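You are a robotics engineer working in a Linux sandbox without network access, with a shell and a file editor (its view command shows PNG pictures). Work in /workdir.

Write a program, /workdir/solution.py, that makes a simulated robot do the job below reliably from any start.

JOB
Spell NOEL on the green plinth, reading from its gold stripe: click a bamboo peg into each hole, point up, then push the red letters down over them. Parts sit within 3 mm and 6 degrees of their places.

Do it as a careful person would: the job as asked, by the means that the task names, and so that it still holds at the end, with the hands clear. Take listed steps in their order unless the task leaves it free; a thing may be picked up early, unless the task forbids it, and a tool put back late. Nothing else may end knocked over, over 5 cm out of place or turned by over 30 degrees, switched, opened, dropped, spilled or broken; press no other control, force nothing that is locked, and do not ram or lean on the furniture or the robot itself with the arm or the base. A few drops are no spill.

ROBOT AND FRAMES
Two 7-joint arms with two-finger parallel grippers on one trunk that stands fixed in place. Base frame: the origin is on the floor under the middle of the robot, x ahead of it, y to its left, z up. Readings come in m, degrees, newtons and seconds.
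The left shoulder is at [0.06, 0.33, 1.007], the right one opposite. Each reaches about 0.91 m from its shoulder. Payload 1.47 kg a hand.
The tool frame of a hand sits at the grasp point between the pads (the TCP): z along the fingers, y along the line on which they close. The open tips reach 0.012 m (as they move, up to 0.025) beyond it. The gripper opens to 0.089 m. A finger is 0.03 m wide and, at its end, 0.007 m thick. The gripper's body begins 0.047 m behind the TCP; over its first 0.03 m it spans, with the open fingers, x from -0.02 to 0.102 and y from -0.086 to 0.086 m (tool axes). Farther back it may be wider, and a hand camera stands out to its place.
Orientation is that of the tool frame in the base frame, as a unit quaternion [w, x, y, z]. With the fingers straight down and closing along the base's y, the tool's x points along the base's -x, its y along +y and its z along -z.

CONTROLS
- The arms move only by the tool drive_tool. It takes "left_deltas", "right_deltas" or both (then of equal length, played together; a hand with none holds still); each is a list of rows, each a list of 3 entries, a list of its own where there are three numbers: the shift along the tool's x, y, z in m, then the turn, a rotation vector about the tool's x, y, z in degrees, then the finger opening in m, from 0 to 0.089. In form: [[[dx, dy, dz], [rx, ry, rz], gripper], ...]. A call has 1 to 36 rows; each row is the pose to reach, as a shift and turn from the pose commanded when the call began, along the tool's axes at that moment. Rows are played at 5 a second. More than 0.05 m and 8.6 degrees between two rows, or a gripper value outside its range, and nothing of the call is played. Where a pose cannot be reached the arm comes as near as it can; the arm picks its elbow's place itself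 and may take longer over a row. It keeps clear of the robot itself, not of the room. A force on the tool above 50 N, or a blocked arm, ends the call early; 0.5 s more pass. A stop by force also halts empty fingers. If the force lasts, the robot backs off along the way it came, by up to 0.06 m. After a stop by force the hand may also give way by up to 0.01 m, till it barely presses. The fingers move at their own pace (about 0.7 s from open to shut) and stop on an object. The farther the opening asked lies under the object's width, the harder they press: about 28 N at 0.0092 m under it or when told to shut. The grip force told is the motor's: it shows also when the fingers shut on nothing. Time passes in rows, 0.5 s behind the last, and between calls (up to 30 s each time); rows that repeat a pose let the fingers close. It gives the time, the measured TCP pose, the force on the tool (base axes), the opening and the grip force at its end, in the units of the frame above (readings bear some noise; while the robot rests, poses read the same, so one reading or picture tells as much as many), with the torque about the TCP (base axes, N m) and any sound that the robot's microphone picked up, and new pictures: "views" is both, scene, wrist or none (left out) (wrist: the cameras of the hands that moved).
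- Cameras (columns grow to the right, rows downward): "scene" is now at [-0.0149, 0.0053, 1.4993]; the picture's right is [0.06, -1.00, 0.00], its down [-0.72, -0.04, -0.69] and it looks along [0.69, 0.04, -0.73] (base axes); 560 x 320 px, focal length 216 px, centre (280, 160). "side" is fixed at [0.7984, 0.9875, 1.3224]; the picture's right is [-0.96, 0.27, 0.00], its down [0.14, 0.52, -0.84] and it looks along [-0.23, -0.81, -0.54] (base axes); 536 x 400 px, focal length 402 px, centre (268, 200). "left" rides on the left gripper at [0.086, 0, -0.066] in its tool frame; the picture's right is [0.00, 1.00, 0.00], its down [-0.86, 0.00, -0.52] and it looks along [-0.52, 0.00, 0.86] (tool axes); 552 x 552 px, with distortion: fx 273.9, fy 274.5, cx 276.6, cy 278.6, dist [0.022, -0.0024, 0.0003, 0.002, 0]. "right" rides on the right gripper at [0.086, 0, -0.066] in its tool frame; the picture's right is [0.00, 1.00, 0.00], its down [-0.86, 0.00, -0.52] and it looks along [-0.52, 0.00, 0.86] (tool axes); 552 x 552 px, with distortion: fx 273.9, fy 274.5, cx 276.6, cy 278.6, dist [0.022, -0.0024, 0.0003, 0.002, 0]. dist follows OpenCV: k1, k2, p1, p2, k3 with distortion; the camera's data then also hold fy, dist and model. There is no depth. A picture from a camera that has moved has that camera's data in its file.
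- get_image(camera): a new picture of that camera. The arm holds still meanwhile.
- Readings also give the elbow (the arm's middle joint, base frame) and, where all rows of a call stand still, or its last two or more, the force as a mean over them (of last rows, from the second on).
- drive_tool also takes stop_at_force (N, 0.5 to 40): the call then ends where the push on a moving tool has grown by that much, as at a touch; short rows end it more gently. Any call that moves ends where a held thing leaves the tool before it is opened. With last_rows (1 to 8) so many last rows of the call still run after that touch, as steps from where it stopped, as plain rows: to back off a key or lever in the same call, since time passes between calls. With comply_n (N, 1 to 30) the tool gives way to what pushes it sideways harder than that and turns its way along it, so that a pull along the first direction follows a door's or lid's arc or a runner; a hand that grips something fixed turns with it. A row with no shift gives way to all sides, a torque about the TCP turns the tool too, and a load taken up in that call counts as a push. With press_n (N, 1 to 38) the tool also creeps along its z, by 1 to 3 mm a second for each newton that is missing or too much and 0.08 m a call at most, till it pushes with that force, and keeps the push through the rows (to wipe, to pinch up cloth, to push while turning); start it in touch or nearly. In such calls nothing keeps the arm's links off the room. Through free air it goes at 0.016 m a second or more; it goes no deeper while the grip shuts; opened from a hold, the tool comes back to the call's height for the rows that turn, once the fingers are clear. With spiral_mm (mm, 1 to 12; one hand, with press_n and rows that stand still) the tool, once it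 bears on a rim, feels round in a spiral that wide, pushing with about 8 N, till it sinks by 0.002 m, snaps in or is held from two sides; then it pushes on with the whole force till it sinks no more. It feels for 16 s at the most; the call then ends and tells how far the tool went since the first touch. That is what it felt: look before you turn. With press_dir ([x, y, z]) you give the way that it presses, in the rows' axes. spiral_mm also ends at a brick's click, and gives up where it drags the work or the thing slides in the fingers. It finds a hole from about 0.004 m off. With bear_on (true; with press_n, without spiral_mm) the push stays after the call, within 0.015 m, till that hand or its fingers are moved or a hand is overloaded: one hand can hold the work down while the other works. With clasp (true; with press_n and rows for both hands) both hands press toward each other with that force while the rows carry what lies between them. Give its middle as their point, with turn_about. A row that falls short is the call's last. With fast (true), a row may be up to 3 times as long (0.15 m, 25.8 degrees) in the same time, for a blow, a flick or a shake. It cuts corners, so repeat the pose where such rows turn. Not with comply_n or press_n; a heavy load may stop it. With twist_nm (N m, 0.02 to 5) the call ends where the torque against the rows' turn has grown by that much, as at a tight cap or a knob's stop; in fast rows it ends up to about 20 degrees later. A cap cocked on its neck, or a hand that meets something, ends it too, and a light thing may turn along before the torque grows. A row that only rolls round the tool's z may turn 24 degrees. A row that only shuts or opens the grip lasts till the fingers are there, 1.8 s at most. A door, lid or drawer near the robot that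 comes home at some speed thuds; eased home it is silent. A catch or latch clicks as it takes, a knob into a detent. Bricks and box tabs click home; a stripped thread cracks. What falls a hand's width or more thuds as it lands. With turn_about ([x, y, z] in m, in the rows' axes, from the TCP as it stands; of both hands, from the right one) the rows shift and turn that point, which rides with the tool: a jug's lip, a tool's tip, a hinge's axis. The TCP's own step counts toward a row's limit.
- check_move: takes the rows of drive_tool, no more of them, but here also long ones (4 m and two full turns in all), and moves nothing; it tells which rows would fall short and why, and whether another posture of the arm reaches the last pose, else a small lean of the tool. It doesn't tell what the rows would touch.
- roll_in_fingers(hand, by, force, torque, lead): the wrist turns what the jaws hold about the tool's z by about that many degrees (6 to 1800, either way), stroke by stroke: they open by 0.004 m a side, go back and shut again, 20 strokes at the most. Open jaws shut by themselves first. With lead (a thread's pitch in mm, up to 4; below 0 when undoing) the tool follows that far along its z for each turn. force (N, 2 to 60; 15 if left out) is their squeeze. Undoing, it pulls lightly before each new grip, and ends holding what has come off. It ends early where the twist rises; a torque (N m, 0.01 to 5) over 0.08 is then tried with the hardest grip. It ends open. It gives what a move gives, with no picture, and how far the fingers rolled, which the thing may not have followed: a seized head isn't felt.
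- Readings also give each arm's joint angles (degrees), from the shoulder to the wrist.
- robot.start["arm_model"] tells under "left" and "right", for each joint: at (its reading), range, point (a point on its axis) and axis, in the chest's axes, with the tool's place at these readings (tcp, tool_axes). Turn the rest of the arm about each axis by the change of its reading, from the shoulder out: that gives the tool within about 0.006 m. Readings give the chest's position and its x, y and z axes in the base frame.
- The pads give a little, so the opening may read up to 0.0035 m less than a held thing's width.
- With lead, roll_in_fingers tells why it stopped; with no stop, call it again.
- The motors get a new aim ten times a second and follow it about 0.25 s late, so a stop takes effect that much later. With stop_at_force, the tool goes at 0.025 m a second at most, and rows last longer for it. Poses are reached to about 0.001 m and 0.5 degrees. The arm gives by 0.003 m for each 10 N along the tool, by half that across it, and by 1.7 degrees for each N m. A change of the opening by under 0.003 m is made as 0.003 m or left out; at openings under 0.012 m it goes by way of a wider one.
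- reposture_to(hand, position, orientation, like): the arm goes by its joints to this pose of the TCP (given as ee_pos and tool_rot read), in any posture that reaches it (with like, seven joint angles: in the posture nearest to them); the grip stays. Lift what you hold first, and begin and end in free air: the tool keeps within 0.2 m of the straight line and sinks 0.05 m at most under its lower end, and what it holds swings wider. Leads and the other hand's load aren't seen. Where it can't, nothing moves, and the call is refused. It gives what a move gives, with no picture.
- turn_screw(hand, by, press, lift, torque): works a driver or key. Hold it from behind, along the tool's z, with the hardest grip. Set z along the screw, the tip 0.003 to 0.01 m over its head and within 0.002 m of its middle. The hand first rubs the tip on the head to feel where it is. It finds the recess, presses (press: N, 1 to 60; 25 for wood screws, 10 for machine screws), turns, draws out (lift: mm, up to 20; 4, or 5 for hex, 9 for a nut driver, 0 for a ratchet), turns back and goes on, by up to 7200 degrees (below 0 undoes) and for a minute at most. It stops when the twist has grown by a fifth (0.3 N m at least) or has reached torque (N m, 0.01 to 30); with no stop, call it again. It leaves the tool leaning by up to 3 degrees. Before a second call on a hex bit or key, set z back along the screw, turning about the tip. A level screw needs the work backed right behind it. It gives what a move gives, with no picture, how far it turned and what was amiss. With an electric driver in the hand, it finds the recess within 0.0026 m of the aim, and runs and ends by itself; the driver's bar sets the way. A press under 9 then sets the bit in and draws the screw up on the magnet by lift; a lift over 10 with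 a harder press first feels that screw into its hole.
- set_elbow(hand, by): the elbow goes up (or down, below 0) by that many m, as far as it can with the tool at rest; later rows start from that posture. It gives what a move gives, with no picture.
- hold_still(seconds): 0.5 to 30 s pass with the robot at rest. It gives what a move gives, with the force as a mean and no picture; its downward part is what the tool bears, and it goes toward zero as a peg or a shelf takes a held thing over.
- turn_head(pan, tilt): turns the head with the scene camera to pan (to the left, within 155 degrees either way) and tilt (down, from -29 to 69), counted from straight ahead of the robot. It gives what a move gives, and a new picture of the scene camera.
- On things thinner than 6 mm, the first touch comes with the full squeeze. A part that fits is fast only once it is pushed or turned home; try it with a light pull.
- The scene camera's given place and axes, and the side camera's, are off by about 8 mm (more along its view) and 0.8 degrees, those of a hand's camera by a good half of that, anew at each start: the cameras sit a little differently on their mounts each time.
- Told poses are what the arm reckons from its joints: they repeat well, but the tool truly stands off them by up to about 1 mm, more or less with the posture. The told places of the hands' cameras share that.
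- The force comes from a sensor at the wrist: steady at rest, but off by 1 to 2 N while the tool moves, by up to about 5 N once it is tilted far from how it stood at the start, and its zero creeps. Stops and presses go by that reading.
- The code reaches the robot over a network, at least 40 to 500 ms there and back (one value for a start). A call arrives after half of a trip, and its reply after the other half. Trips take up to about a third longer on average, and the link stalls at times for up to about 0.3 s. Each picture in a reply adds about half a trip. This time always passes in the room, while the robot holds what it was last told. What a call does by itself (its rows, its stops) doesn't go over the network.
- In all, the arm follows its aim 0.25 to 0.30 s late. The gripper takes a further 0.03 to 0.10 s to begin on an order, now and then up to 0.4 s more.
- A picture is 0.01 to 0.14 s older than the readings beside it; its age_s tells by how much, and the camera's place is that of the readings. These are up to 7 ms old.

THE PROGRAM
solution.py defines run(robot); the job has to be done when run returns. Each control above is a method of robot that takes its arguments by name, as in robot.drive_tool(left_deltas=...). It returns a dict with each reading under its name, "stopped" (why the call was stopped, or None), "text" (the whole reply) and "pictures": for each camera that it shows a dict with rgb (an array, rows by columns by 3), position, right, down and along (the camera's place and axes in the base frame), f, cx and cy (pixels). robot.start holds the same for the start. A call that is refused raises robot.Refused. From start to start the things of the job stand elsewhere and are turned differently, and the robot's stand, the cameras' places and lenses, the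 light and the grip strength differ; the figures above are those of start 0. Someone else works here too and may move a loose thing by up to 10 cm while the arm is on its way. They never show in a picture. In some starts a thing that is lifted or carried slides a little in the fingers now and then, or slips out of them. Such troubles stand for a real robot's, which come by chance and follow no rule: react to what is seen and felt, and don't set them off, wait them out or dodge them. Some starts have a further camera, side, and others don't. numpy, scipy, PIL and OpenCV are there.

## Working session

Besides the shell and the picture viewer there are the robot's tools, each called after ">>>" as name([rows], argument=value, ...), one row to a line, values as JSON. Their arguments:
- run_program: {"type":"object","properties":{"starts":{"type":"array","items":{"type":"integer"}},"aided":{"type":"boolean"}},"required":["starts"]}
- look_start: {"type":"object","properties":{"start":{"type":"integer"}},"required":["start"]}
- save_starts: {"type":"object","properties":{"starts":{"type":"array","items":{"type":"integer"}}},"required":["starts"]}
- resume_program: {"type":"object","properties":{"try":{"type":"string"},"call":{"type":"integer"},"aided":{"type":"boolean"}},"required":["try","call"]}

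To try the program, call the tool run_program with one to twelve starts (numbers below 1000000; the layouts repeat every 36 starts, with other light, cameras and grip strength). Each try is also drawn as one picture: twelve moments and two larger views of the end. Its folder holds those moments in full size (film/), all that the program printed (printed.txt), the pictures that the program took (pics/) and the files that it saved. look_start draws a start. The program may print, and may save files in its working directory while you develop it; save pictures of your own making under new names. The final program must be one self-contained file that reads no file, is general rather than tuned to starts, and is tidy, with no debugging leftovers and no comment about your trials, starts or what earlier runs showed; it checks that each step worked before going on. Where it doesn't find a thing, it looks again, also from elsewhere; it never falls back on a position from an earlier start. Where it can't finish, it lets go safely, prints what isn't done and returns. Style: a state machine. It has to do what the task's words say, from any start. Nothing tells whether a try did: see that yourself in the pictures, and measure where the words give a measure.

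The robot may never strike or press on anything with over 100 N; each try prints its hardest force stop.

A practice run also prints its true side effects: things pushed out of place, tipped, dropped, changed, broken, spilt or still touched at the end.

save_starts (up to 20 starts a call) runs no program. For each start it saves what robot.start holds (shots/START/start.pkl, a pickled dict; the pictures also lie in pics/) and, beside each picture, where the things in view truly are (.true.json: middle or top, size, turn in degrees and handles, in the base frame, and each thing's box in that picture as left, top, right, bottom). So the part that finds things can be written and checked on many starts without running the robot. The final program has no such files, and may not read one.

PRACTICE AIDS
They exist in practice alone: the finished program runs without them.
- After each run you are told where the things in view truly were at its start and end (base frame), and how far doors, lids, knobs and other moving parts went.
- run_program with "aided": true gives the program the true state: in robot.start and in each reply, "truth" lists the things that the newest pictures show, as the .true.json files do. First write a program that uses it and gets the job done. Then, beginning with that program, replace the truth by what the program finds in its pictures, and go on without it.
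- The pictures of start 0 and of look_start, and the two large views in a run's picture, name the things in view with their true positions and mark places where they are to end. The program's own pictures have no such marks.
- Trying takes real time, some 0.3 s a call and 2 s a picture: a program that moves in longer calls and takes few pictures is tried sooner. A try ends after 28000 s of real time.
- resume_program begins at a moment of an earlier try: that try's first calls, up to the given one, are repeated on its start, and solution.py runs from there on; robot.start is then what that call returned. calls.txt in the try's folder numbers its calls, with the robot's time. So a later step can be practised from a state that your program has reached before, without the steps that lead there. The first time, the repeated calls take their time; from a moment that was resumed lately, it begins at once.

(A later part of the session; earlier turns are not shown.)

```bash
cd /workdir; cat > dump.py <<'E'
import json,glob,pickle
for s in range(40):
    th={}
    pegs=set()
    for f in glob.glob(f'shots/{s}/pics/*.true.json'):
        for t in json.load(open(f))['things']:
            if t['name']=='bamboo peg': pegs.add((tuple(t['centre']),tuple(t['size']),t['yaw'],t['tilt']))
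            else: th[t['name']]=t
    st=pickle.load(open(f'shots/{s}/start.pkl','rb'))
    print('==',s,list(st['pictures']),st['left_ee_pos'],st['right_ee_pos'],st['chest position'],st['head pan, tilt'])
    for k in sorted(th): t=th[k]; print('   ',k,t['centre'],t['size'],t['yaw'],t['tilt'],t['foot_top_z'],[x for x in t if x not in('name','centre','size','yaw','tilt','foot_top_z','box')])
    p=sorted(pegs,key=lambda a:a[0][1]); print('    pegs',len(p),p[0],p[-1])
E
python3 dump.py
```

```text
== 0 ['scene', 'right', 'left', 'side'] [0.3623, 0.1481, 1.0978] [0.4478, -0.1168, 1.0334] [-0.0001, -0.0002, 1.007] [3.5, 46.5]
    sign kit board [0.685, 0.13, 0.752] [0.74, 0.24, 0.024] -90.0 0 [0.74, 0.764] []
    tall letter e [0.642, -0.332, 0.775] [0.07, 0.03, 0.11] -15.0 90 [0.74, 0.81] []
    tall letter l [0.658, 0.57, 0.755] [0.07, 0.03, 0.11] -164.0 90 [0.74, 0.77] []
    tall letter n [0.651, -0.025, 0.807] [0.07, 0.03, 0.11] 6.0 0 [0.752, 0.862] []
    tall letter o [0.586, 0.346, 0.807] [0.07, 0.03, 0.11] 178.0 0 [0.752, 0.862] []
    pegs 7 ((0.625, 0.01, 0.771), (0.008, 0.008, 0.038), -90.0, 0) ((0.625, 0.25, 0.771), (0.008, 0.008, 0.038), -90.0, 0)
== 1 ['scene', 'right', 'left', 'side'] [0.3801, 0.0934, 1.0811] [0.5378, -0.3556, 1.0249] [-0.0, 0.0001, 1.0069] [-1.5, 48.8]
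    tall letter e [0.606, -0.282, 0.807] [0.07, 0.03, 0.11] 152.0 0 [0.752, 0.862] []
    tall letter l [0.584, 0.381, 0.807] [0.07, 0.03, 0.11] 149.0 0 [0.752, 0.862] []
    tall letter n [0.724, -0.32, 0.807] [0.07, 0.03, 0.11] 9.0 0 [0.752, 0.862] []
    tall letter o [0.692, 0.259, 0.807] [0.07, 0.03, 0.11] 171.0 0 [0.752, 0.862] []
    pegs 7 ((0.625, -0.09, 0.771), (0.008, 0.008, 0.038), -90.0, 0) ((0.625, 0.15, 0.771), (0.008, 0.008, 0.038), -90.0, 0)
== 2 ['scene', 'right', 'left', 'side'] [0.531, 0.093, 1.0072] [0.3971, -0.2383, 1.0431] [-0.0001, 0.0001, 1.0069] [-0.6, 51.1]
    foam letter b [0.783, -0.044, 0.761] [0.076, 0.049, 0.043] 171.0 0 [0.74, 0.783] []
    number one template [0.803, 0.166, 0.74] [0.04, 0.068, 0.001] -90.0 0 [0.74, 0.741] []
    set square [0.786, 0.091, 0.741] [0.162, 0.162, 0.002] -178.0 0 [0.74, 0.742] []
    sign kit board [0.535, -0.02, 0.752] [0.74, 0.24, 0.024] -90.0 0 [0.74, 0.764] []
    sign plinth [0.595, -0.02, 0.764] [0.35, 0.06, 0.024] -90.0 0 [0.752, 0.776] []
    tall letter e [0.625, -0.249, 0.807] [0.07, 0.03, 0.11] -139.0 0 [0.752, 0.862] []
    tall letter l [0.552, 0.243, 0.807] [0.07, 0.03, 0.11] 174.0 0 [0.752, 0.862] []
    tall letter n [0.488, -0.346, 0.807] [0.07, 0.03, 0.11] 132.0 0 [0.752, 0.862] []
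    tall letter o [0.561, 0.326, 0.807] [0.07, 0.03, 0.11] 79.0 0 [0.752, 0.862] []
    pegs 7 ((0.475, -0.14, 0.771), (0.008, 0.008, 0.038), -90.0, 0) ((0.475, 0.1, 0.771), (0.008, 0.008, 0.038), -90.0, 0)
== 3 ['scene', 'right', 'left', 'side'] [0.4494, 0.1099, 1.0238] [0.3906, -0.2476, 1.0683] [-0.0, 0.0001, 1.007] [5.9, 50.1]
    sign kit board [0.585, 0.03, 0.752] [0.74, 0.24, 0.024] -90.0 0 [0.74, 0.764] []
    sign plinth [0.645, 0.03, 0.764] [0.35, 0.06, 0.024] -90.0 0 [0.752, 0.776] []
    tall letter e [0.647, -0.29, 0.807] [0.07, 0.03, 0.11] -50.0 0 [0.752, 0.862] []
    tall letter l [0.586, 0.301, 0.807] [0.07, 0.03, 0.11] -95.0 0 [0.752, 0.862] []
    tall letter n [0.54, -0.29, 0.807] [0.07, 0.03, 0.11] -107.0 0 [0.752, 0.862] []
    tall letter o [0.686, 0.391, 0.807] [0.07, 0.03, 0.11] -52.0 0 [0.752, 0.862] []
    pegs 7 ((0.525, -0.09, 0.771), (0.008, 0.008, 0.038), -90.0, 0) ((0.525, 0.15, 0.771), (0.008, 0.008, 0.038), -90.0, 0)
== 4 ['scene', 'right', 'left', 'side'] [0.3844, 0.2571, 1.0992] [0.3818, -0.0868, 1.065] [0.0, -0.0, 1.0069] [16.3, 50.7]
    sign kit board [0.535, 0.18, 0.752] [0.74, 0.24, 0.024] -90.0 0 [0.74, 0.764] []
    sign plinth [0.595, 0.18, 0.764] [0.35, 0.06, 0.024] -90.0 0 [0.752, 0.776] []
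    tall letter e [0.569, -0.058, 0.807] [0.07, 0.03, 0.11] 18.0 0 [0.752, 0.862] []
    tall letter l [0.601, 0.472, 0.807] [0.07, 0.03, 0.11] 9.0 0 [0.752, 0.862] []
    tall letter n [0.441, 0.011, 0.807] [0.07, 0.03, 0.11] -166.0 0 [0.752, 0.862] []
    tall letter o [0.587, 0.404, 0.807] [0.07, 0.03, 0.11] 41.0 0 [0.752, 0.862] []
    pegs 7 ((0.475, 0.06, 0.771), (0.008, 0.008, 0.038), -90.0, 0) ((0.475, 0.3, 0.771), (0.008, 0.008, 0.038), -90.0, 0)
== 5 ['scene', 'right', 'left', 'side'] [0.4455, 0.1261, 1.0593] [0.403, -0.2278, 1.0825] [0.0001, -0.0001, 1.0072] [-4.2, 45.5]
    sign kit board [0.685, 0.08, 0.752] [0.74, 0.24, 0.024] -90.0 0 [0.74, 0.764] []
    sign plinth [0.745, 0.08, 0.764] [0.35, 0.06, 0.024] -90.0 0 [0.752, 0.776] []
    tall letter e [0.638, -0.364, 0.755] [0.07, 0.03, 0.11] 155.0 90 [0.74, 0.77] []
    tall letter l [0.691, 0.316, 0.807] [0.07, 0.03, 0.11] 124.0 0 [0.752, 0.862] []
    tall letter n [0.601, -0.258, 0.807] [0.07, 0.03, 0.11] -179.0 0 [0.752, 0.862] []
    tall letter o [0.774, 0.372, 0.807] [0.07, 0.03, 0.11] 129.0 0 [0.752, 0.862] []
    pegs 7 ((0.625, -0.04, 0.771), (0.008, 0.008, 0.038), -90.0, 0) ((0.625, 0.2, 0.771), (0.008, 0.008, 0.038), -90.0, 0)
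== 6 ['scene', 'right', 'left', 'side'] [0.4018, 0.2301, 1.0397] [0.3809, -0.0911, 1.0982] [0.0003, -0.0001, 1.0071] [8.4, 49.7]
    sign kit board [0.585, 0.13, 0.752] [0.74, 0.24, 0.024] -90.0 0 [0.74, 0.764] []
    sign plinth [0.645, 0.13, 0.764] [0.35, 0.06, 0.024] -90.0 0 [0.752, 0.776] []
    tall letter e [0.569, -0.217, 0.807] [0.07, 0.03, 0.11] 143.0 0 [0.752, 0.862] []
    tall letter l [0.631, 0.426, 0.807] [0.07, 0.03, 0.11] 132.0 0 [0.752, 0.862] []
    tall letter n [0.479, 0.071, 0.807] [0.07, 0.03, 0.11] 94.0 0 [0.752, 0.862] []
    tall letter o [0.548, 0.377, 0.807] [0.07, 0.03, 0.11] -125.0 0 [0.752, 0.862] []
    pegs 7 ((0.525, 0.01, 0.771), (0.008, 0.008, 0.038), -90.0, 0) ((0.525, 0.25, 0.771), (0.008, 0.008, 0.038), -90.0, 0)
== 7 ['scene', 'right', 'left', 'side'] [0.4869, 0.3821, 1.0494] [0.461, -0.0389, 1.013] [-0.0001, 0.0, 1.007] [17.3, 44.2]
    sign kit board [0.585, 0.18, 0.752] [0.74, 0.24, 0.024] -90.0 0 [0.74, 0.764] []
    sign plinth [0.645, 0.18, 0.764] [0.35, 0.06, 0.024] -90.0 0 [0.752, 0.776] []
    tall letter e [0.665, -0.047, 0.807] [0.07, 0.03, 0.11] -166.0 0 [0.752, 0.862] []
    tall letter l [0.53, 0.472, 0.807] [0.07, 0.03, 0.11] -19.0 0 [0.752, 0.862] []
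    tall letter n [0.47, 0.16, 0.807] [0.07, 0.03, 0.11] 82.0 0 [0.752, 0.862] []
    tall letter o [0.682, 0.457, 0.807] [0.07, 0.03, 0.11] 72.0 0 [0.752, 0.862] []
    pegs 7 ((0.525, 0.06, 0.771), (0.008, 0.008, 0.038), -90.0, 0) ((0.525, 0.3, 0.771), (0.008, 0.008, 0.038), -90.0, 0)
== 8 ['scene', 'right', 'left', 'side'] [0.3972, 0.2378, 1.0959] [0.4555, -0.0832, 1.0234] [0.0001, 0.0, 1.007] [19.8, 51.6]
    sign kit board [0.585, 0.18, 0.752] [0.74, 0.24, 0.024] -90.0 0 [0.74, 0.764] []
    sign plinth [0.645, 0.18, 0.764] [0.35, 0.06, 0.024] -90.0 0 [0.752, 0.776] []
    tall letter e [0.664, -0.1, 0.807] [0.07, 0.03, 0.11] 130.0 0 [0.752, 0.862] []
    tall letter l [0.535, 0.494, 0.807] [0.07, 0.03, 0.11] 75.0 0 [0.752, 0.862] []
    tall letter n [0.493, -0.049, 0.807] [0.07, 0.03, 0.11] -139.0 0 [0.752, 0.862] []
    tall letter o [0.469, 0.479, 0.807] [0.07, 0.03, 0.11] 91.0 0 [0.752, 0.862] []
    pegs 7 ((0.525, 0.06, 0.771), (0.008, 0.008, 0.038), -90.0, 0) ((0.525, 0.3, 0.771), (0.008, 0.008, 0.038), -90.0, 0)
== 9 ['scene', 'right', 'left', 'side'] [0.3586, 0.1576, 1.0943] [0.5522, -0.2681, 1.0071] [-0.0001, 0.0, 1.0071] [3.1, 48.2]
    foam number three [0.908, -0.255, 0.762] [0.086, 0.052, 0.042] 114.0 1 [0.74, 0.783] []
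    round template [0.904, -0.238, 0.74] [0.056, 0.06, 0.001] -90.0 0 [0.74, 0.741] []
    sign kit board [0.635, 0.03, 0.752] [0.74, 0.24, 0.024] -90.0 0 [0.74, 0.764] []
    sign plinth [0.695, 0.03, 0.764] [0.35, 0.06, 0.024] -90.0 0 [0.752, 0.776] []
    tall letter e [0.656, -0.231, 0.807] [0.07, 0.03, 0.11] 171.0 0 [0.752, 0.862] []
    tall letter l [0.56, 0.288, 0.807] [0.07, 0.03, 0.11] 171.0 0 [0.752, 0.862] []
    tall letter n [0.544, -0.202, 0.807] [0.07, 0.03, 0.11] -53.0 0 [0.752, 0.862] []
    tall letter o [0.74, 0.248, 0.807] [0.07, 0.03, 0.11] -19.0 0 [0.752, 0.862] []
    pegs 7 ((0.575, -0.09, 0.771), (0.008, 0.008, 0.038), -90.0, 0) ((0.575, 0.15, 0.771), (0.008, 0.008, 0.038), -90.0, 0)
== 10 ['scene', 'right', 'left', 'side'] [0.3131, 0.6406, 1.0209] [0.3743, -0.1159, 1.0849] [0.0001, -0.0001, 1.007] [16.3, 49.5]
    tall letter e [0.55, -0.058, 0.807] [0.07, 0.03, 0.11] 60.0 0 [0.752, 0.862] []
    tall letter l [0.536, 0.42, 0.807] [0.07, 0.03, 0.11] -88.0 0 [0.752, 0.862] []
    tall letter n [0.783, -0.035, 0.756] [0.07, 0.03, 0.11] 92.0 89 [0.74, 0.771] []
    tall letter o [0.764, 0.412, 0.756] [0.07, 0.03, 0.11] -68.0 89 [0.74, 0.771] []
    pegs 7 ((0.525, 0.01, 0.771), (0.008, 0.008, 0.038), -90.0, 0) ((0.525, 0.25, 0.771), (0.008, 0.008, 0.038), -90.0, 0)
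== 11 ['scene', 'right', 'left', 'side'] [0.4848, 0.2247, 0.9978] [0.4396, -0.1446, 1.0215] [-0.0, 0.0, 1.007] [-0.2, 46.8]
    sign kit board [0.635, 0.08, 0.752] [0.74, 0.24, 0.024] -90.0 0 [0.74, 0.764] []
    sign plinth [0.695, 0.08, 0.764] [0.35, 0.06, 0.024] -90.0 0 [0.752, 0.776] []
    tall letter e [0.616, -0.224, 0.807] [0.07, 0.03, 0.11] 147.0 0 [0.752, 0.862] []
    tall letter l [0.727, 0.371, 0.807] [0.07, 0.03, 0.11] 141.0 0 [0.752, 0.862] []
    tall letter n [0.742, -0.212, 0.807] [0.07, 0.03, 0.11] 134.0 0 [0.752, 0.862] []
    tall letter o [0.536, 0.031, 0.807] [0.07, 0.03, 0.11] 89.0 0 [0.752, 0.862] []
    pegs 7 ((0.575, -0.04, 0.771), (0.008, 0.008, 0.038), -90.0, 0) ((0.575, 0.2, 0.771), (0.008, 0.008, 0.038), -90.0, 0)
== 12 ['scene', 'right', 'left', 'side'] [0.3791, 0.0977, 1.0664] [0.4257, -0.1815, 1.0267] [-0.0, -0.0, 1.007] [3.8, 46.6]
    sign kit board [0.635, 0.03, 0.752] [0.74, 0.24, 0.024] -90.0 0 [0.74, 0.764] []
    sign plinth [0.695, 0.03, 0.764] [0.35, 0.06, 0.024] -90.0 0 [0.752, 0.776] []
    tall letter e [0.747, -0.412, 0.755] [0.07, 0.03, 0.11] -150.0 90 [0.74, 0.77] []
    tall letter l [0.731, 0.308, 0.807] [0.07, 0.03, 0.11] 95.0 0 [0.752, 0.862] []
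    tall letter n [0.614, -0.189, 0.807] [0.07, 0.03, 0.11] -74.0 0 [0.752, 0.862] []
    tall letter o [0.529, 0.145, 0.807] [0.07, 0.03, 0.11] 76.0 0 [0.752, 0.862] []
    pegs 7 ((0.575, -0.09, 0.771), (0.008, 0.008, 0.038), -90.0, 0) ((0.575, 0.15, 0.771), (0.008, 0.008, 0.038), -90.0, 0)
== 13 ['scene', 'right', 'left', 'side'] [0.384, 0.2587, 1.0546] [0.4505, -0.1088, 1.0305] [-0.0001, 0.0002, 1.0071] [7.4, 48.6]
    sign kit board [0.585, 0.18, 0.752] [0.74, 0.24, 0.024] -90.0 0 [0.74, 0.764] []
    sign plinth [0.645, 0.18, 0.764] [0.35, 0.06, 0.024] -90.0 0 [0.752, 0.776] []
    tall letter e [0.581, -0.274, 0.775] [0.07, 0.03, 0.11] 165.0 90 [0.74, 0.81] []
    tall letter l [0.548, 0.414, 0.807] [0.07, 0.03, 0.11] -23.0 0 [0.752, 0.862] []
    tall letter n [0.685, -0.255, 0.755] [0.07, 0.03, 0.11] 179.0 90 [0.74, 0.77] []
    tall letter o [0.472, 0.297, 0.807] [0.07, 0.03, 0.11] -74.0 0 [0.752, 0.862] []
    pegs 7 ((0.525, 0.06, 0.771), (0.008, 0.008, 0.038), -90.0, 0) ((0.525, 0.3, 0.771), (0.008, 0.008, 0.038), -90.0, 0)
== 14 ['scene', 'right', 'left', 'side'] [0.4403, 0.1426, 1.0219] [0.401, -0.2305, 1.0362] [-0.0, -0.0001, 1.007] [4.0, 52.1]
    letter x template [0.729, 0.343, 0.741] [0.062, 0.074, 0.001] -90.0 1 [0.74, 0.742] []
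    sign kit board [0.535, -0.02, 0.752] [0.74, 0.24, 0.024] -90.0 0 [0.74, 0.764] []
    sign plinth [0.595, -0.02, 0.764] [0.35, 0.06, 0.024] -90.0 0 [0.752, 0.776] []
    tall letter e [0.527, -0.316, 0.807] [0.07, 0.03, 0.11] -146.0 0 [0.752, 0.862] []
    tall letter l [0.566, 0.222, 0.807] [0.07, 0.03, 0.11] 117.0 0 [0.752, 0.862] []
    tall letter n [0.546, -0.24, 0.807] [0.07, 0.03, 0.11] 149.0 0 [0.752, 0.862] []
    tall letter o [0.459, 0.292, 0.807] [0.07, 0.03, 0.11] -11.0 0 [0.752, 0.862] []
    pegs 7 ((0.475, -0.14, 0.771), (0.008, 0.008, 0.038), -90.0, 0) ((0.475, 0.1, 0.771), (0.008, 0.008, 0.038), -90.0, 0)
== 15 ['scene', 'right', 'left', 'side'] [0.574, 0.2376, 0.9946] [0.348, -0.1795, 1.0999] [0.0001, -0.0001, 1.007] [1.4, 46.7]
    letter x template [0.829, 0.393, 0.741] [0.062, 0.074, 0.001] -90.0 1 [0.74, 0.742] []
    letter y template [0.864, 0.35, 0.74] [0.056, 0.086, 0.001] -90.0 0 [0.74, 0.741] []
    number one template [0.902, 0.216, 0.74] [0.04, 0.068, 0.001] -90.0 0 [0.74, 0.741] []
    sign kit board [0.635, 0.03, 0.752] [0.74, 0.24, 0.024] -90.0 0 [0.74, 0.764] []
    sign plinth [0.695, 0.03, 0.764] [0.35, 0.06, 0.024] -90.0 0 [0.752, 0.776] []
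    tall letter e [0.68, -0.236, 0.807] [0.07, 0.03, 0.11] -152.0 0 [0.752, 0.862] []
    tall letter l [0.637, 0.269, 0.807] [0.07, 0.03, 0.11] 39.0 0 [0.752, 0.862] []
    tall letter n [0.577, -0.249, 0.807] [0.07, 0.03, 0.11] 43.0 0 [0.752, 0.862] []
    tall letter o [0.554, 0.368, 0.807] [0.07, 0.03, 0.11] 127.0 0 [0.752, 0.862] []
    pegs 7 ((0.575, -0.09, 0.771), (0.008, 0.008, 0.038), -90.0, 0) ((0.575, 0.15, 0.771), (0.008, 0.008, 0.038), -90.0, 0)
== 16 ['scene', 'right', 'left', 'side'] [0.3912, 0.247, 1.0828] [0.4445, -0.1297, 1.0412] [-0.0002, 0.0, 1.007] [15.1, 50.7]
    sign kit board [0.585, 0.18, 0.752] [0.74, 0.24, 0.024] -90.0 0 [0.74, 0.764] []
    sign plinth [0.645, 0.18, 0.764] [0.35, 0.06, 0.024] -90.0 0 [0.752, 0.776] []
    tall letter e [0.538, -0.164, 0.807] [0.07, 0.03, 0.11] -5.0 0 [0.752, 0.862] []
    tall letter l [0.53, 0.5, 0.807] [0.07, 0.03, 0.11] -50.0 0 [0.752, 0.862] []
    tall letter n [0.551, -0.051, 0.807] [0.07, 0.03, 0.11] 95.0 0 [0.752, 0.862] []
    tall letter o [0.573, 0.408, 0.807] [0.07, 0.03, 0.11] -164.0 0 [0.752, 0.862] []
    pegs 7 ((0.525, 0.06, 0.771), (0.008, 0.008, 0.038), -90.0, 0) ((0.525, 0.3, 0.771), (0.008, 0.008, 0.038), -90.0, 0)
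== 17 ['scene', 'right', 'left', 'side'] [0.378, 0.102, 1.1001] [0.4075, -0.22, 1.0484] [-0.0001, 0.0001, 1.0069] [5.8, 49.6]
    sign kit board [0.585, 0.03, 0.752] [0.74, 0.24, 0.024] -90.0 0 [0.74, 0.764] []
    sign plinth [0.645, 0.03, 0.764] [0.35, 0.06, 0.024] -90.0 0 [0.752, 0.776] []
    tall letter e [0.697, -0.256, 0.807] [0.07, 0.03, 0.11] -33.0 0 [0.752, 0.862] []
    tall letter l [0.527, 0.383, 0.807] [0.07, 0.03, 0.11] -110.0 0 [0.752, 0.862] []
    tall letter n [0.554, -0.312, 0.807] [0.07, 0.03, 0.11] 85.0 0 [0.752, 0.862] []
    tall letter o [0.498, 0.28, 0.807] [0.07, 0.03, 0.11] -172.0 0 [0.752, 0.862] []
    pegs 7 ((0.525, -0.09, 0.771), (0.008, 0.008, 0.038), -90.0, 0) ((0.525, 0.15, 0.771), (0.008, 0.008, 0.038), -90.0, 0)
== 18 ['scene', 'right', 'left', 'side'] [0.397, 0.2376, 1.0444] [0.4462, -0.1223, 1.0019] [-0.0002, -0.0, 1.0069] [16.3, 50.8]
    foam number three [0.808, -0.105, 0.762] [0.086, 0.052, 0.042] 114.0 1 [0.74, 0.783] []
    round template [0.804, -0.088, 0.74] [0.056, 0.06, 0.001] -90.0 0 [0.74, 0.741] []
    sign kit board [0.535, 0.18, 0.752] [0.74, 0.24, 0.024] -90.0 0 [0.74, 0.764] []
    sign plinth [0.595, 0.18, 0.764] [0.35, 0.06, 0.024] -90.0 0 [0.752, 0.776] []
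    tall letter e [0.542, -0.182, 0.807] [0.07, 0.03, 0.11] -20.0 0 [0.752, 0.862] []
    tall letter l [0.588, 0.543, 0.807] [0.07, 0.03, 0.11] -15.0 0 [0.752, 0.862] []
    tall letter n [0.533, 0.055, 0.807] [0.07, 0.03, 0.11] 86.0 0 [0.752, 0.862] []
    tall letter o [0.498, 0.362, 0.807] [0.07, 0.03, 0.11] -63.0 0 [0.752, 0.862] []
    pegs 7 ((0.475, 0.06, 0.771), (0.008, 0.008, 0.038), -90.0, 0) ((0.475, 0.3, 0.771), (0.008, 0.008, 0.038), -90.0, 0)
== 19 ['scene', 'right', 'left', 'side'] [0.4242, 0.1848, 1.0229] [0.4131, -0.2089, 1.0823] [-0.0001, 0.0001, 1.007] [-4.7, 47.5]
< truncated lines 160-169 >
... 0 [0.74, 0.741] []
    sign kit board [0.535, 0.03, 0.752] [0.74, 0.24, 0.024] -90.0 0 [0.74, 0.764] []
    sign plinth [0.595, 0.03, 0.764] [0.35, 0.06, 0.024] -90.0 0 [0.752, 0.776] []
    tall letter e [0.469, -0.268, 0.807] [0.07, 0.03, 0.11] 98.0 0 [0.752, 0.862] []
    tall letter l [0.633, 0.27, 0.807] [0.07, 0.03, 0.11] 152.0 0 [0.752, 0.862] []
    tall letter n [0.544, -0.188, 0.807] [0.07, 0.03, 0.11] 10.0 0 [0.752, 0.862] []
    tall letter o [0.488, 0.295, 0.807] [0.07, 0.03, 0.11] -32.0 0 [0.752, 0.862] []
    pegs 7 ((0.475, -0.09, 0.771), (0.008, 0.008, 0.038), -90.0, 0) ((0.475, 0.15, 0.771), (0.008, 0.008, 0.038), -90.0, 0)
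== 21 ['scene', 'right', 'left', 'side'] [0.4543, 0.6641, 1.0076] [0.4348, -0.1583, 1.0168] [0.0, 0.0, 1.0069] [2.2, 43.8]
    sign kit board [0.735, 0.03, 0.752] [0.74, 0.24, 0.024] -90.0 0 [0.74, 0.764] []
    tall letter e [0.721, -0.096, 0.807] [0.07, 0.03, 0.11] 89.0 0 [0.752, 0.862] []
    tall letter l [0.712, 0.309, 0.807] [0.07, 0.03, 0.11] -79.0 0 [0.752, 0.862] []
    tall letter n [0.705, -0.284, 0.807] [0.07, 0.03, 0.11] -98.0 0 [0.752, 0.862] []
    tall letter o [0.641, 0.247, 0.807] [0.07, 0.03, 0.11] 56.0 0 [0.752, 0.862] []
    pegs 7 ((0.675, -0.09, 0.771), (0.008, 0.008, 0.038), -90.0, 0) ((0.675, 0.15, 0.771), (0.008, 0.008, 0.038), -90.0, 0)
== 22 ['scene', 'right', 'left', 'side'] [0.4028, 0.2284, 1.0668] [0.4402, -0.142, 1.0175] [0.0, -0.0, 1.0069] [6.2, 46.6]
    sign kit board [0.635, 0.13, 0.752] [0.74, 0.24, 0.024] -90.0 0 [0.74, 0.764] []
    sign plinth [0.695, 0.13, 0.764] [0.35, 0.06, 0.024] -90.0 0 [0.752, 0.776] []
    tall letter e [0.61, -0.202, 0.807] [0.07, 0.03, 0.11] -99.0 0 [0.752, 0.862] []
    tall letter l [0.537, 0.436, 0.807] [0.07, 0.03, 0.11] -99.0 0 [0.752, 0.862] []
    tall letter n [0.705, -0.118, 0.807] [0.07, 0.03, 0.11] -150.0 0 [0.752, 0.862] []
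    tall letter o [0.836, 0.331, 0.756] [0.07, 0.03, 0.11] 84.0 89 [0.74, 0.771] []
    pegs 7 ((0.575, 0.01, 0.771), (0.008, 0.008, 0.038), -90.0, 0) ((0.575, 0.25, 0.771), (0.008, 0.008, 0.038), -90.0, 0)
== 23 ['scene', 'right', 'left', 'side'] [0.3773, 0.1057, 1.0805] [0.382, -0.2613, 1.0979] [-0.0, -0.0001, 1.007] [-1.7, 49.8]
    sign kit board [0.585, -0.02, 0.752] [0.74, 0.24, 0.024] -90.0 0 [0.74, 0.764] []
    sign plinth [0.645, -0.02, 0.764] [0.35, 0.06, 0.024] -90.0 0 [0.752, 0.776] []
    tall letter e [0.663, -0.279, 0.807] [0.07, 0.03, 0.11] 112.0 0 [0.752, 0.862] []
    tall letter l [0.67, 0.242, 0.807] [0.07, 0.03, 0.11] 54.0 0 [0.752, 0.862] []
    tall letter n [0.471, -0.3, 0.807] [0.07, 0.03, 0.11] -105.0 0 [0.752, 0.862] []
    tall letter o [0.572, 0.142, 0.807] [0.07, 0.03, 0.11] 78.0 0 [0.752, 0.862] []
    pegs 7 ((0.525, -0.14, 0.771), (0.008, 0.008, 0.038), -90.0, 0) ((0.525, 0.1, 0.771), (0.008, 0.008, 0.038), -90.0, 0)
== 24 ['scene', 'right', 'left', 'side'] [0.3995, 0.2329, 1.0701] [0.4376, -0.1504, 0.9965] [-0.0001, 0.0001, 1.0069] [2.2, 44.6]
    sign kit board [0.685, 0.13, 0.752] [0.74, 0.24, 0.024] -90.0 0 [0.74, 0.764] []
    tall letter e [0.701, -0.153, 0.807] [0.07, 0.03, 0.11] 171.0 0 [0.752, 0.862] []
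    tall letter l [0.666, 0.354, 0.807] [0.07, 0.03, 0.11] -100.0 0 [0.752, 0.862] []
    tall letter n [0.787, -0.181, 0.807] [0.07, 0.03, 0.11] 136.0 0 [0.752, 0.862] []
    tall letter o [0.676, 0.176, 0.807] [0.07, 0.03, 0.11] 76.0 0 [0.752, 0.862] []
    pegs 7 ((0.625, 0.01, 0.771), (0.008, 0.008, 0.038), -90.0, 0) ((0.625, 0.25, 0.771), (0.008, 0.008, 0.038), -90.0, 0)
== 25 ['scene', 'right', 'left', 'side'] [0.4181, 0.1988, 1.0461] [0.4861, -0.2079, 1.001] [0.0, -0.0, 1.0069] [2.3, 49.6]
    foam number three [0.858, -0.155, 0.762] [0.086, 0.052, 0.042] 114.0 1 [0.74, 0.783] []
    sign kit board [0.585, 0.13, 0.752] [0.74, 0.24, 0.024] -90.0 0 [0.74, 0.764] []
    sign plinth [0.645, 0.13, 0.764] [0.35, 0.06, 0.024] -90.0 0 [0.752, 0.776] []
    tall letter e [0.647, -0.312, 0.755] [0.07, 0.03, 0.11] -14.0 90 [0.74, 0.77] []
    tall letter l [0.558, 0.402, 0.807] [0.07, 0.03, 0.11] 88.0 0 [0.752, 0.862] []
    tall letter n [0.619, -0.145, 0.807] [0.07, 0.03, 0.11] 4.0 0 [0.752, 0.862] []
    tall letter o [0.52, 0.576, 0.775] [0.07, 0.03, 0.11] -94.0 90 [0.74, 0.81] []
    pegs 7 ((0.525, 0.01, 0.771), (0.008, 0.008, 0.038), -90.0, 0) ((0.525, 0.25, 0.771), (0.008, 0.008, 0.038), -90.0, 0)
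== 26 ['scene', 'right', 'left', 'side'] [0.4929, 0.2236, 0.9954] [0.422, -0.1902, 1.014] [-0.0002, -0.0, 1.0071] [4.9, 46.6]
    sign kit board [0.635, 0.03, 0.752] [0.74, 0.24, 0.024] -90.0 0 [0.74, 0.764] []
    sign plinth [0.695, 0.03, 0.764] [0.35, 0.06, 0.024] -90.0 0 [0.752, 0.776] []
    tall letter e [0.737, -0.243, 0.807] [0.07, 0.03, 0.11] -33.0 0 [0.752, 0.862] []
    tall letter l [0.597, 0.4, 0.807] [0.07, 0.03, 0.11] 50.0 0 [0.752, 0.862] []
    tall letter n [0.602, -0.14, 0.807] [0.07, 0.03, 0.11] -13.0 0 [0.752, 0.862] []
    tall letter o [0.831, 0.288, 0.756] [0.07, 0.03, 0.11] -96.0 89 [0.74, 0.772] []
    pegs 7 ((0.575, -0.09, 0.771), (0.008, 0.008, 0.038), -90.0, 0) ((0.575, 0.15, 0.771), (0.008, 0.008, 0.038), -90.0, 0)
== 27 ['scene', 'right', 'left', 'side'] [0.4446, 0.1288, 1.0063] [0.3555, -0.1637, 1.0898] [0.0, 0.0, 1.0069] [-2.5, 46.8]
    sign kit board [0.635, 0.03, 0.752] [0.74, 0.24, 0.024] -90.0 0 [0.74, 0.764] []
    sign plinth [0.695, 0.03, 0.764] [0.35, 0.06, 0.024] -90.0 0 [0.752, 0.776] []
    tall letter e [0.701, -0.281, 0.807] [0.07, 0.03, 0.11] 35.0 0 [0.752, 0.862] []
    tall letter l [0.632, 0.271, 0.807] [0.07, 0.03, 0.11] 127.0 0 [0.752, 0.862] []
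    tall letter n [0.581, -0.277, 0.807] [0.07, 0.03, 0.11] -46.0 0 [0.752, 0.862] []
    tall letter o [0.629, 0.133, 0.807] [0.07, 0.03, 0.11] -92.0 0 [0.752, 0.862] []
    pegs 7 ((0.575, -0.09, 0.771), (0.008, 0.008, 0.038), -90.0, 0) ((0.575, 0.15, 0.771), (0.008, 0.008, 0.038), -90.0, 0)
== 28 ['scene', 'right', 'left', 'side'] [0.3636, 0.1478, 1.0842] [0.3725, -0.1223, 1.087] [0.0002, -0.0, 1.0069] [13.6, 50.1]
    sign kit board [0.585, 0.13, 0.752] [0.74, 0.24, 0.024] -90.0 0 [0.74, 0.764] []
    sign plinth [0.645, 0.13, 0.764] [0.35, 0.06, 0.024] -90.0 0 [0.752, 0.776] []
    tall letter e [0.698, -0.149, 0.807] [0.07, 0.03, 0.11] 5.0 0 [0.752, 0.862] []
    tall letter l [0.499, 0.439, 0.807] [0.07, 0.03, 0.11] 4.0 0 [0.752, 0.862] []
    tall letter n [0.547, -0.178, 0.807] [0.07, 0.03, 0.11] 176.0 0 [0.752, 0.862] []
    tall letter o [0.47, 0.28, 0.807] [0.07, 0.03, 0.11] -89.0 0 [0.752, 0.862] []
    pegs 7 ((0.525, 0.01, 0.771), (0.008, 0.008, 0.038), -90.0, 0) ((0.525, 0.25, 0.771), (0.008, 0.008, 0.038), -90.0, 0)
== 29 ['scene', 'right', 'left', 'side'] [0.3967, 0.239, 1.0602] [0.3789, -0.1018, 1.0636] [-0.0002, -0.0, 1.007] [14.0, 48.0]
    sign kit board [0.635, 0.18, 0.752] [0.74, 0.24, 0.024] -90.0 0 [0.74, 0.764] []
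    sign plinth [0.695, 0.18, 0.764] [0.35, 0.06, 0.024] -90.0 0 [0.752, 0.776] []
    tall letter e [0.608, -0.094, 0.807] [0.07, 0.03, 0.11] -163.0 0 [0.752, 0.862] []
    tall letter l [0.742, 0.5, 0.807] [0.07, 0.03, 0.11] -130.0 0 [0.752, 0.862] []
    tall letter n [0.721, -0.055, 0.807] [0.07, 0.03, 0.11] 41.0 0 [0.752, 0.862] []
    tall letter o [0.687, 0.418, 0.807] [0.07, 0.03, 0.11] -33.0 0 [0.752, 0.862] []
    pegs 7 ((0.575, 0.06, 0.771), (0.008, 0.008, 0.038), -90.0, 0) ((0.575, 0.3, 0.771), (0.008, 0.008, 0.038), -90.0, 0)
== 30 ['scene', 'right', 'left', 'side'] [0.386, 0.2557, 1.0803] [0.3734, -0.1181, 1.0851] [-0.0001, -0.0001, 1.007] [7.2, 46.0]
    tall letter e [0.652, -0.163, 0.807] [0.07, 0.03, 0.11] -115.0 0 [0.752, 0.862] []
    tall letter l [0.765, 0.477, 0.807] [0.07, 0.03, 0.11] 8.0 0 [0.752, 0.862] []
    tall letter n [0.719, -0.061, 0.807] [0.07, 0.03, 0.11] 150.0 0 [0.752, 0.862] []
    tall letter o [0.756, 0.549, 0.807] [0.07, 0.03, 0.11] 47.0 0 [0.752, 0.862] []
    pegs 7 ((0.625, 0.06, 0.771), (0.008, 0.008, 0.038), -90.0, 0) ((0.625, 0.3, 0.771), (0.008, 0.008, 0.038), -90.0, 0)
== 31 ['scene', 'right', 'left', 'side'] [0.4207, 0.1927, 1.0424] [0.4034, -0.2277, 1.0617] [-0.0001, -0.0001, 1.007] [-6.8, 48.0]
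    sign kit board [0.635, 0.08, 0.752] [0.74, 0.24, 0.024] -90.0 0 [0.74, 0.764] []
    sign plinth [0.695, 0.08, 0.764] [0.35, 0.06, 0.024] -90.0 0 [0.752, 0.776] []
    tall letter e [0.62, -0.288, 0.807] [0.07, 0.03, 0.11] -133.0 0 [0.752, 0.862] []
    tall letter l [0.729, 0.381, 0.807] [0.07, 0.03, 0.11] 105.0 0 [0.752, 0.862] []
    tall letter n [0.736, -0.248, 0.807] [0.07, 0.03, 0.11] -175.0 0 [0.752, 0.862] []
    tall letter o [0.534, 0.157, 0.807] [0.07, 0.03, 0.11] -73.0 0 [0.752, 0.862] []
    pegs 7 ((0.575, -0.04, 0.771), (0.008, 0.008, 0.038), -90.0, 0) ((0.575, 0.2, 0.771), (0.008, 0.008, 0.038), -90.0, 0)
== 32 ['scene', 'right', 'left', 'side'] [0.3692, 0.1308, 1.0935] [0.3769, -0.2674, 1.1035] [0.0, -0.0001, 1.0071] [1.8, 48.7]
    tall letter e [0.736, -0.38, 0.807] [0.07, 0.03, 0.11] 57.0 0 [0.752, 0.862] []
    tall letter l [0.545, 0.258, 0.807] [0.07, 0.03, 0.11] 155.0 0 [0.752, 0.862] []
    tall letter n [0.63, -0.103, 0.807] [0.07, 0.03, 0.11] 95.0 0 [0.752, 0.862] []
    tall letter o [0.629, 0.436, 0.755] [0.07, 0.03, 0.11] -1.0 90 [0.74, 0.77] []
    pegs 7 ((0.575, -0.14, 0.771), (0.008, 0.008, 0.038), -90.0, 0) ((0.575, 0.1, 0.771), (0.008, 0.008, 0.038), -90.0, 0)
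== 33 ['scene', 'right', 'left', 'side'] [0.4351, 0.158, 1.0172] [0.4351, -0.1577, 1.0038] [-0.0001, 0.0, 1.007] [13.8, 50.4]
    sign kit board [0.585, 0.08, 0.752] [0.74, 0.24, 0.024] -90.0 0 [0.74, 0.764] []
    sign plinth [0.645, 0.08, 0.764] [0.35, 0.06, 0.024] -90.0 0 [0.752, 0.776] []
    tall letter e [0.675, -0.145, 0.807] [0.07, 0.03, 0.11] -169.0 0 [0.752, 0.862] []
    tall letter l [0.493, 0.385, 0.807] [0.07, 0.03, 0.11] -128.0 0 [0.752, 0.862] []
    tall letter n [0.565, -0.151, 0.807] [0.07, 0.03, 0.11] 2.0 0 [0.752, 0.862] []
    tall letter o [0.565, 0.175, 0.807] [0.07, 0.03, 0.11] -83.0 0 [0.752, 0.862] []
    pegs 7 ((0.525, -0.04, 0.771), (0.008, 0.008, 0.038), -90.0, 0) ((0.525, 0.2, 0.771), (0.008, 0.008, 0.038), -90.0, 0)
== 34 ['scene', 'right', 'left', 'side'] [0.4546, 0.2422, 1.0521] [0.4312, -0.1687, 1.0509] [-0.0, 0.0, 1.007] [7.7, 46.6]
    sign kit board [0.685, 0.08, 0.752] [0.74, 0.24, 0.024] -90.0 0 [0.74, 0.764] []
    sign plinth [0.745, 0.08, 0.764] [0.35, 0.06, 0.024] -90.0 0 [0.752, 0.776] []
    tall letter e [0.673, 0.008, 0.807] [0.07, 0.03, 0.11] 105.0 0 [0.752, 0.862] []
    tall letter l [0.679, 0.373, 0.807] [0.07, 0.03, 0.11] -162.0 0 [0.752, 0.862] []
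    tall letter n [0.578, -0.07, 0.807] [0.07, 0.03, 0.11] 71.0 0 [0.752, 0.862] []
    tall letter o [0.586, 0.383, 0.807] [0.07, 0.03, 0.11] 125.0 0 [0.752, 0.862] []
    pegs 7 ((0.625, -0.04, 0.771), (0.008, 0.008, 0.038), -90.0, 0) ((0.625, 0.2, 0.771), (0.008, 0.008, 0.038), -90.0, 0)
== 35 ['scene', 'right', 'left', 'side'] [0.445, 0.1268, 1.0105] [0.4157, -0.2037, 1.0639] [-0.0001, -0.0001, 1.0071] [11.2, 51.1]
    sign kit board [0.585, 0.03, 0.752] [0.74, 0.24, 0.024] -90.0 0 [0.74, 0.764] []
    sign plinth [0.645, 0.03, 0.764] [0.35, 0.06, 0.024] -90.0 0 [0.752, 0.776] []
    tall letter e [0.655, -0.282, 0.807] [0.07, 0.03, 0.11] -12.0 0 [0.752, 0.862] []
    tall letter l [0.521, 0.328, 0.807] [0.07, 0.03, 0.11] 151.0 0 [0.752, 0.862] []
    tall letter n [0.536, -0.232, 0.807] [0.07, 0.03, 0.11] 127.0 0 [0.752, 0.862] []
    tall letter o [0.578, 0.477, 0.755] [0.07, 0.03, 0.11] -178.0 90 [0.74, 0.77] []
    pegs 7 ((0.525, -0.09, 0.771), (0.008, 0.008, 0.038), -90.0, 0) ((0.525, 0.15, 0.771), (0.008, 0.008, 0.038), -90.0, 0)
== 36 ['scene', 'right', 'left', 'side'] [0.4272, 0.1776, 1.0216] [0.3615, -0.1517, 1.0824] [0.0001, 0.0, 1.0071] [3.1, 45.8]
    sign kit board [0.685, 0.13, 0.752] [0.74, 0.24, 0.024] -90.0 0 [0.74, 0.764] []
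    sign plinth [0.745, 0.13, 0.764] [0.35, 0.06, 0.024] -90.0 0 [0.752, 0.776] []
    tall letter e [0.642, -0.332, 0.775] [0.07, 0.03, 0.11] -15.0 90 [0.74, 0.81] []
    tall letter l [0.658, 0.57, 0.755] [0.07, 0.03, 0.11] -164.0 90 [0.74, 0.77] []
    tall letter n [0.651, -0.025, 0.807] [0.07, 0.03, 0.11] 6.0 0 [0.752, 0.862] []
    tall letter o [0.586, 0.346, 0.807] [0.07, 0.03, 0.11] 178.0 0 [0.752, 0.862] []
    pegs 7 ((0.625, 0.01, 0.771), (0.008, 0.008, 0.038), -90.0, 0) ((0.625, 0.25, 0.771), (0.008, 0.008, 0.038), -90.0, 0)
== 37 ['scene', 'right', 'left', 'side'] [0.4384, 0.1485, 1.0139] [0.4041, -0.2256, 1.0958] [-0.0001, 0.0001, 1.0069] [6.3, 46.0]
    sign kit board [0.685, 0.03, 0.752] [0.74, 0.24, 0.024] -90.0 0 [0.74, 0.764] []
    sign plinth [0.745, 0.03, 0.764] [0.35, 0.06, 0.024] -90.0 0 [0.752, 0.776] []
    tall letter e [0.606, -0.282, 0.807] [0.07, 0.03, 0.11] 152.0 0 [0.752, 0.862] []
    tall letter l [0.584, 0.381, 0.807] [0.07, 0.03, 0.11] 149.0 0 [0.752, 0.862] []
    tall letter n [0.724, -0.32, 0.807] [0.07, 0.03, 0.11] 9.0 0 [0.752, 0.862] []
    tall letter o [0.692, 0.259, 0.807] [0.07, 0.03, 0.11] 171.0 0 [0.752, 0.862] []
    pegs 7 ((0.625, -0.09, 0.771), (0.008, 0.008, 0.038), -90.0, 0) ((0.625, 0.15, 0.771), (0.008, 0.008, 0.038), -90.0, 0)
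== 38 ['scene', 'right', 'left', 'side'] [0.4417, 0.1375, 1.0021] [0.3824, -0.2611, 1.1052] [0.0001, 0.0001, 1.0071] [1.2, 52.0]
    letter x template [0.729, 0.343, 0.741] [0.062, 0.074, 0.001] -90.0 1 [0.74, 0.742] []
    letter y template [0.764, 0.3, 0.74] [0.056, 0.086, 0.001] -90.0 0 [0.74, 0.741] []
    number one template [0.803, 0.166, 0.74] [0.04, 0.068, 0.001] -90.0 0 [0.74, 0.741] []
    sign kit board [0.535, -0.02, 0.752] [0.74, 0.24, 0.024] -90.0 0 [0.74, 0.764] []
    sign plinth [0.595, -0.02, 0.764] [0.35, 0.06, 0.024] -90.0 0 [0.752, 0.776] []
    tall letter e [0.625, -0.249, 0.807] [0.07, 0.03, 0.11] -139.0 0 [0.752, 0.862] []
    tall letter l [0.552, 0.243, 0.807] [0.07, 0.03, 0.11] 174.0 0 [0.752, 0.862] []
    tall letter n [0.488, -0.346, 0.807] [0.07, 0.03, 0.11] 132.0 0 [0.752, 0.862] []
    tall letter o [0.561, 0.326, 0.807] [0.07, 0.03, 0.11] 79.0 0 [0.752, 0.862] []
    pegs 7 ((0.475, -0.14, 0.771), (0.008, 0.008, 0.038), -90.0, 0) ((0.475, 0.1, 0.771), (0.008, 0.008, 0.038), -90.0, 0)
== 39 ['scene', 'right', 'left', 'side'] [0.4306, 0.1697, 1.0286] [0.4319, -0.2903, 1.001] [0.0001, 0.0, 1.007] [-0.6, 47.7]
    sign kit board [0.585, 0.03, 0.752] [0.74, 0.24, 0.024] -90.0 0 [0.74, 0.764] []
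    sign plinth [0.645, 0.03, 0.764] [0.35, 0.06, 0.024] -90.0 0 [0.752, 0.776] []
    tall letter e [0.647, -0.29, 0.807] [0.07, 0.03, 0.11] -50.0 0 [0.752, 0.862] []
    tall letter l [0.586, 0.301, 0.807] [0.07, 0.03, 0.11] -95.0 0 [0.752, 0.862] []
    tall letter n [0.54, -0.29, 0.807] [0.07, 0.03, 0.11] -107.0 0 [0.752, 0.862] []
    tall letter o [0.686, 0.391, 0.807] [0.07, 0.03, 0.11] -52.0 0 [0.752, 0.862] []
    pegs 7 ((0.525, -0.09, 0.771), (0.008, 0.008, 0.038), -90.0, 0) ((0.525, 0.15, 0.771), (0.008, 0.008, 0.038), -90.0, 0)
```

```bash
cd /workdir; mkdir -p v; cat > mont.py <<'E'
import sys,cv2,numpy as np,pickle
def side(ss,out):
    ims=[]
    for s in ss:
        st=pickle.load(open(f'shots/{s}/start.pkl','rb'))
        im=st['pictures']['side']['rgb'][:,:,::-1]
        im=cv2.resize(im,(804,600),interpolation=cv2.INTER_CUBIC)
        cv2.putText(im,str(s),(10,30),0,1,(0,255,255),2)
        ims.append(im)
    cv2.imwrite(out,np.vstack([np.hstack(ims[i:i+2]) for i in range(0,len(ims),2)]))
side([0,2,13,25],'v/a.png')
side([10,22,26,7],'v/b.png')
E
python3 mont.py
```

```text
(no output)
```

View /workdir/v/a.png

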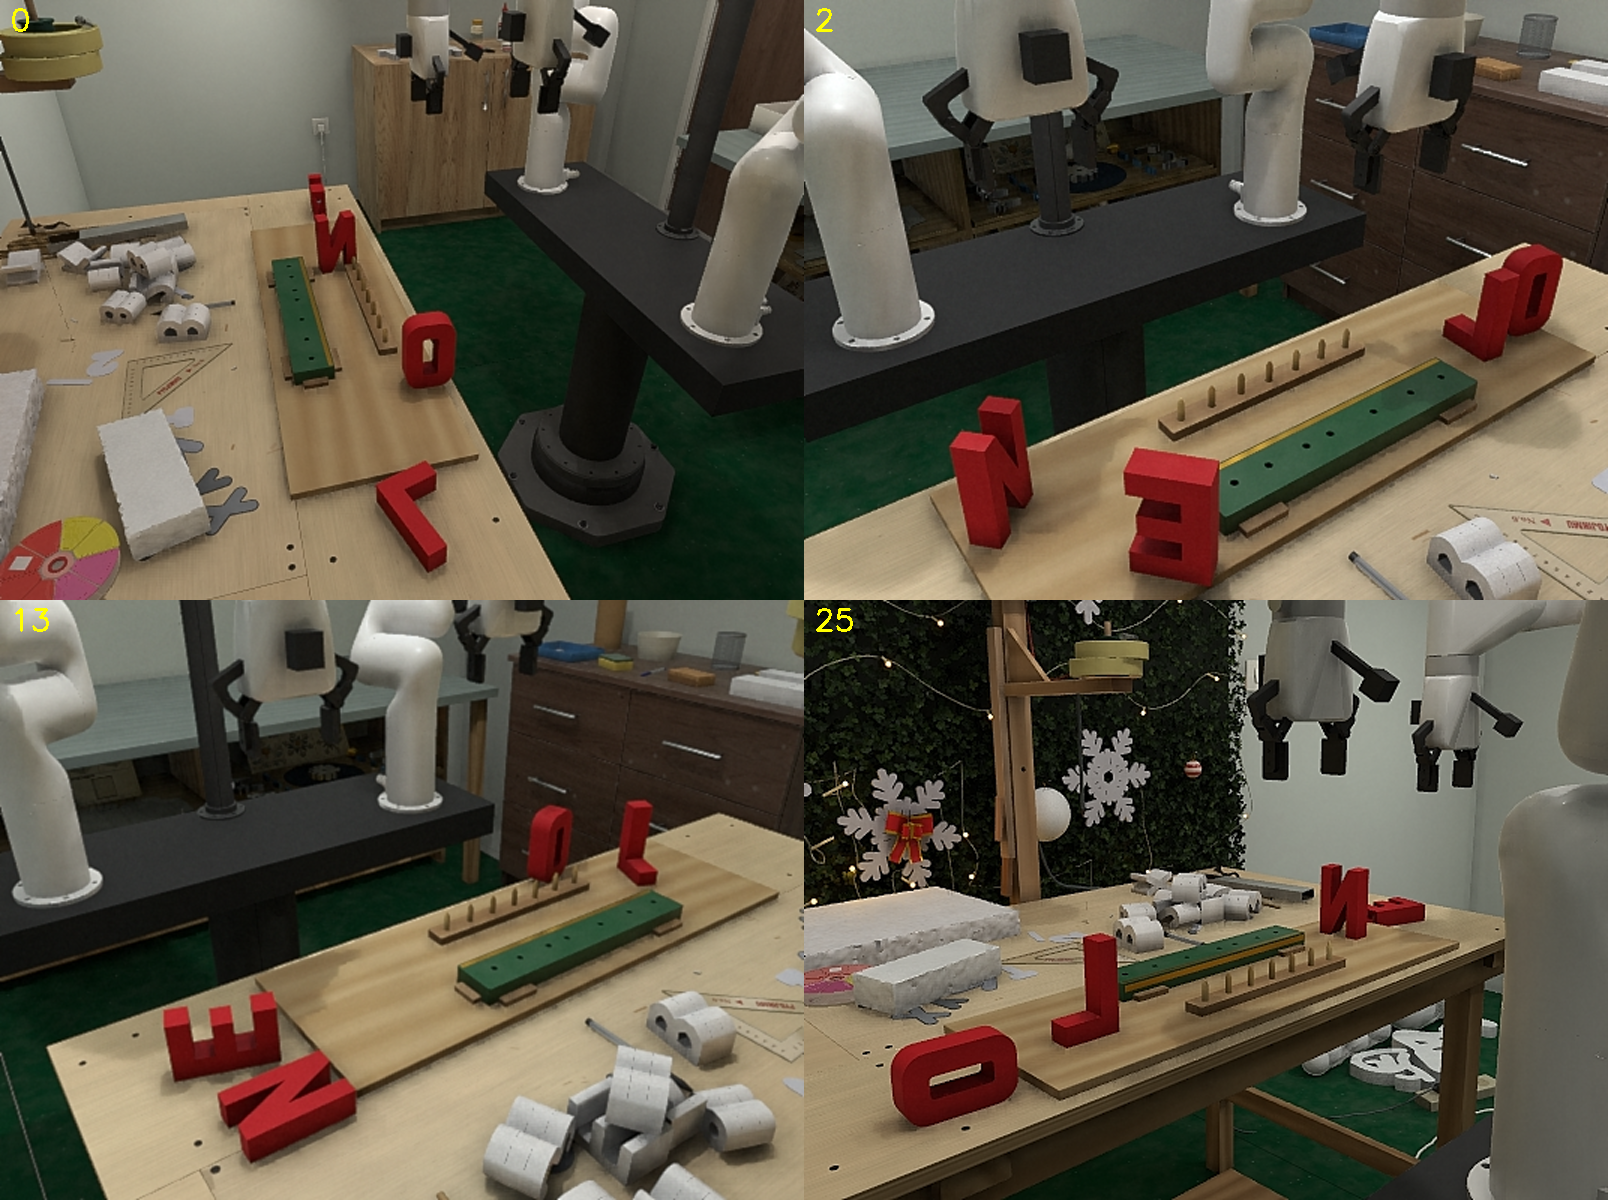

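>>> look_start(start=2)

```text
time_s: 0.0
left_ee_pos: [0.531, 0.093, 1.0072]
left_tool_rot: [0.0, 0.001, 1.0, 0.0]
left_contact_force: [0.0, 0.0, 0.0]
left_ft_torque: [0.0, 0.0, 0.0]
left_grip_width: 0.0889
left_grasp_force: 0.1
left_joint angles: [3.7, 10.7, 25.3, 98.3, -4.8, 72.1, -150.0]
left_elbow: [0.16, 0.3011, 1.2861]
right_ee_pos: [0.3971, -0.2383, 1.0431]
right_tool_rot: [0.0, 0.002, 1.0, -0.001]
right_contact_force: [0.0, 0.0, 0.0]
right_ft_torque: [0.0, 0.0, 0.0]
right_grip_width: 0.0889
right_grasp_force: 0.1
right_joint angles: [75.7, -39.7, -44.5, 127.2, -26.9, 84.2, -138.3]
right_elbow: [0.056, -0.4931, 1.256]
chest position: [-0.0001, 0.0001, 1.0069]
chest axes: [[1.0, -0.0002, 0.0], [0.0002, 1.0, 0.0], [0.0, 0.0, 1.0]]
head pan, tilt: [-0.6, 51.1]
pictures: runs/003_start2/pics/000_scene.png, runs/003_start2/pics/000_right.png, runs/003_start2/pics/000_left.png, runs/003_start2/pics/000_side.png
```

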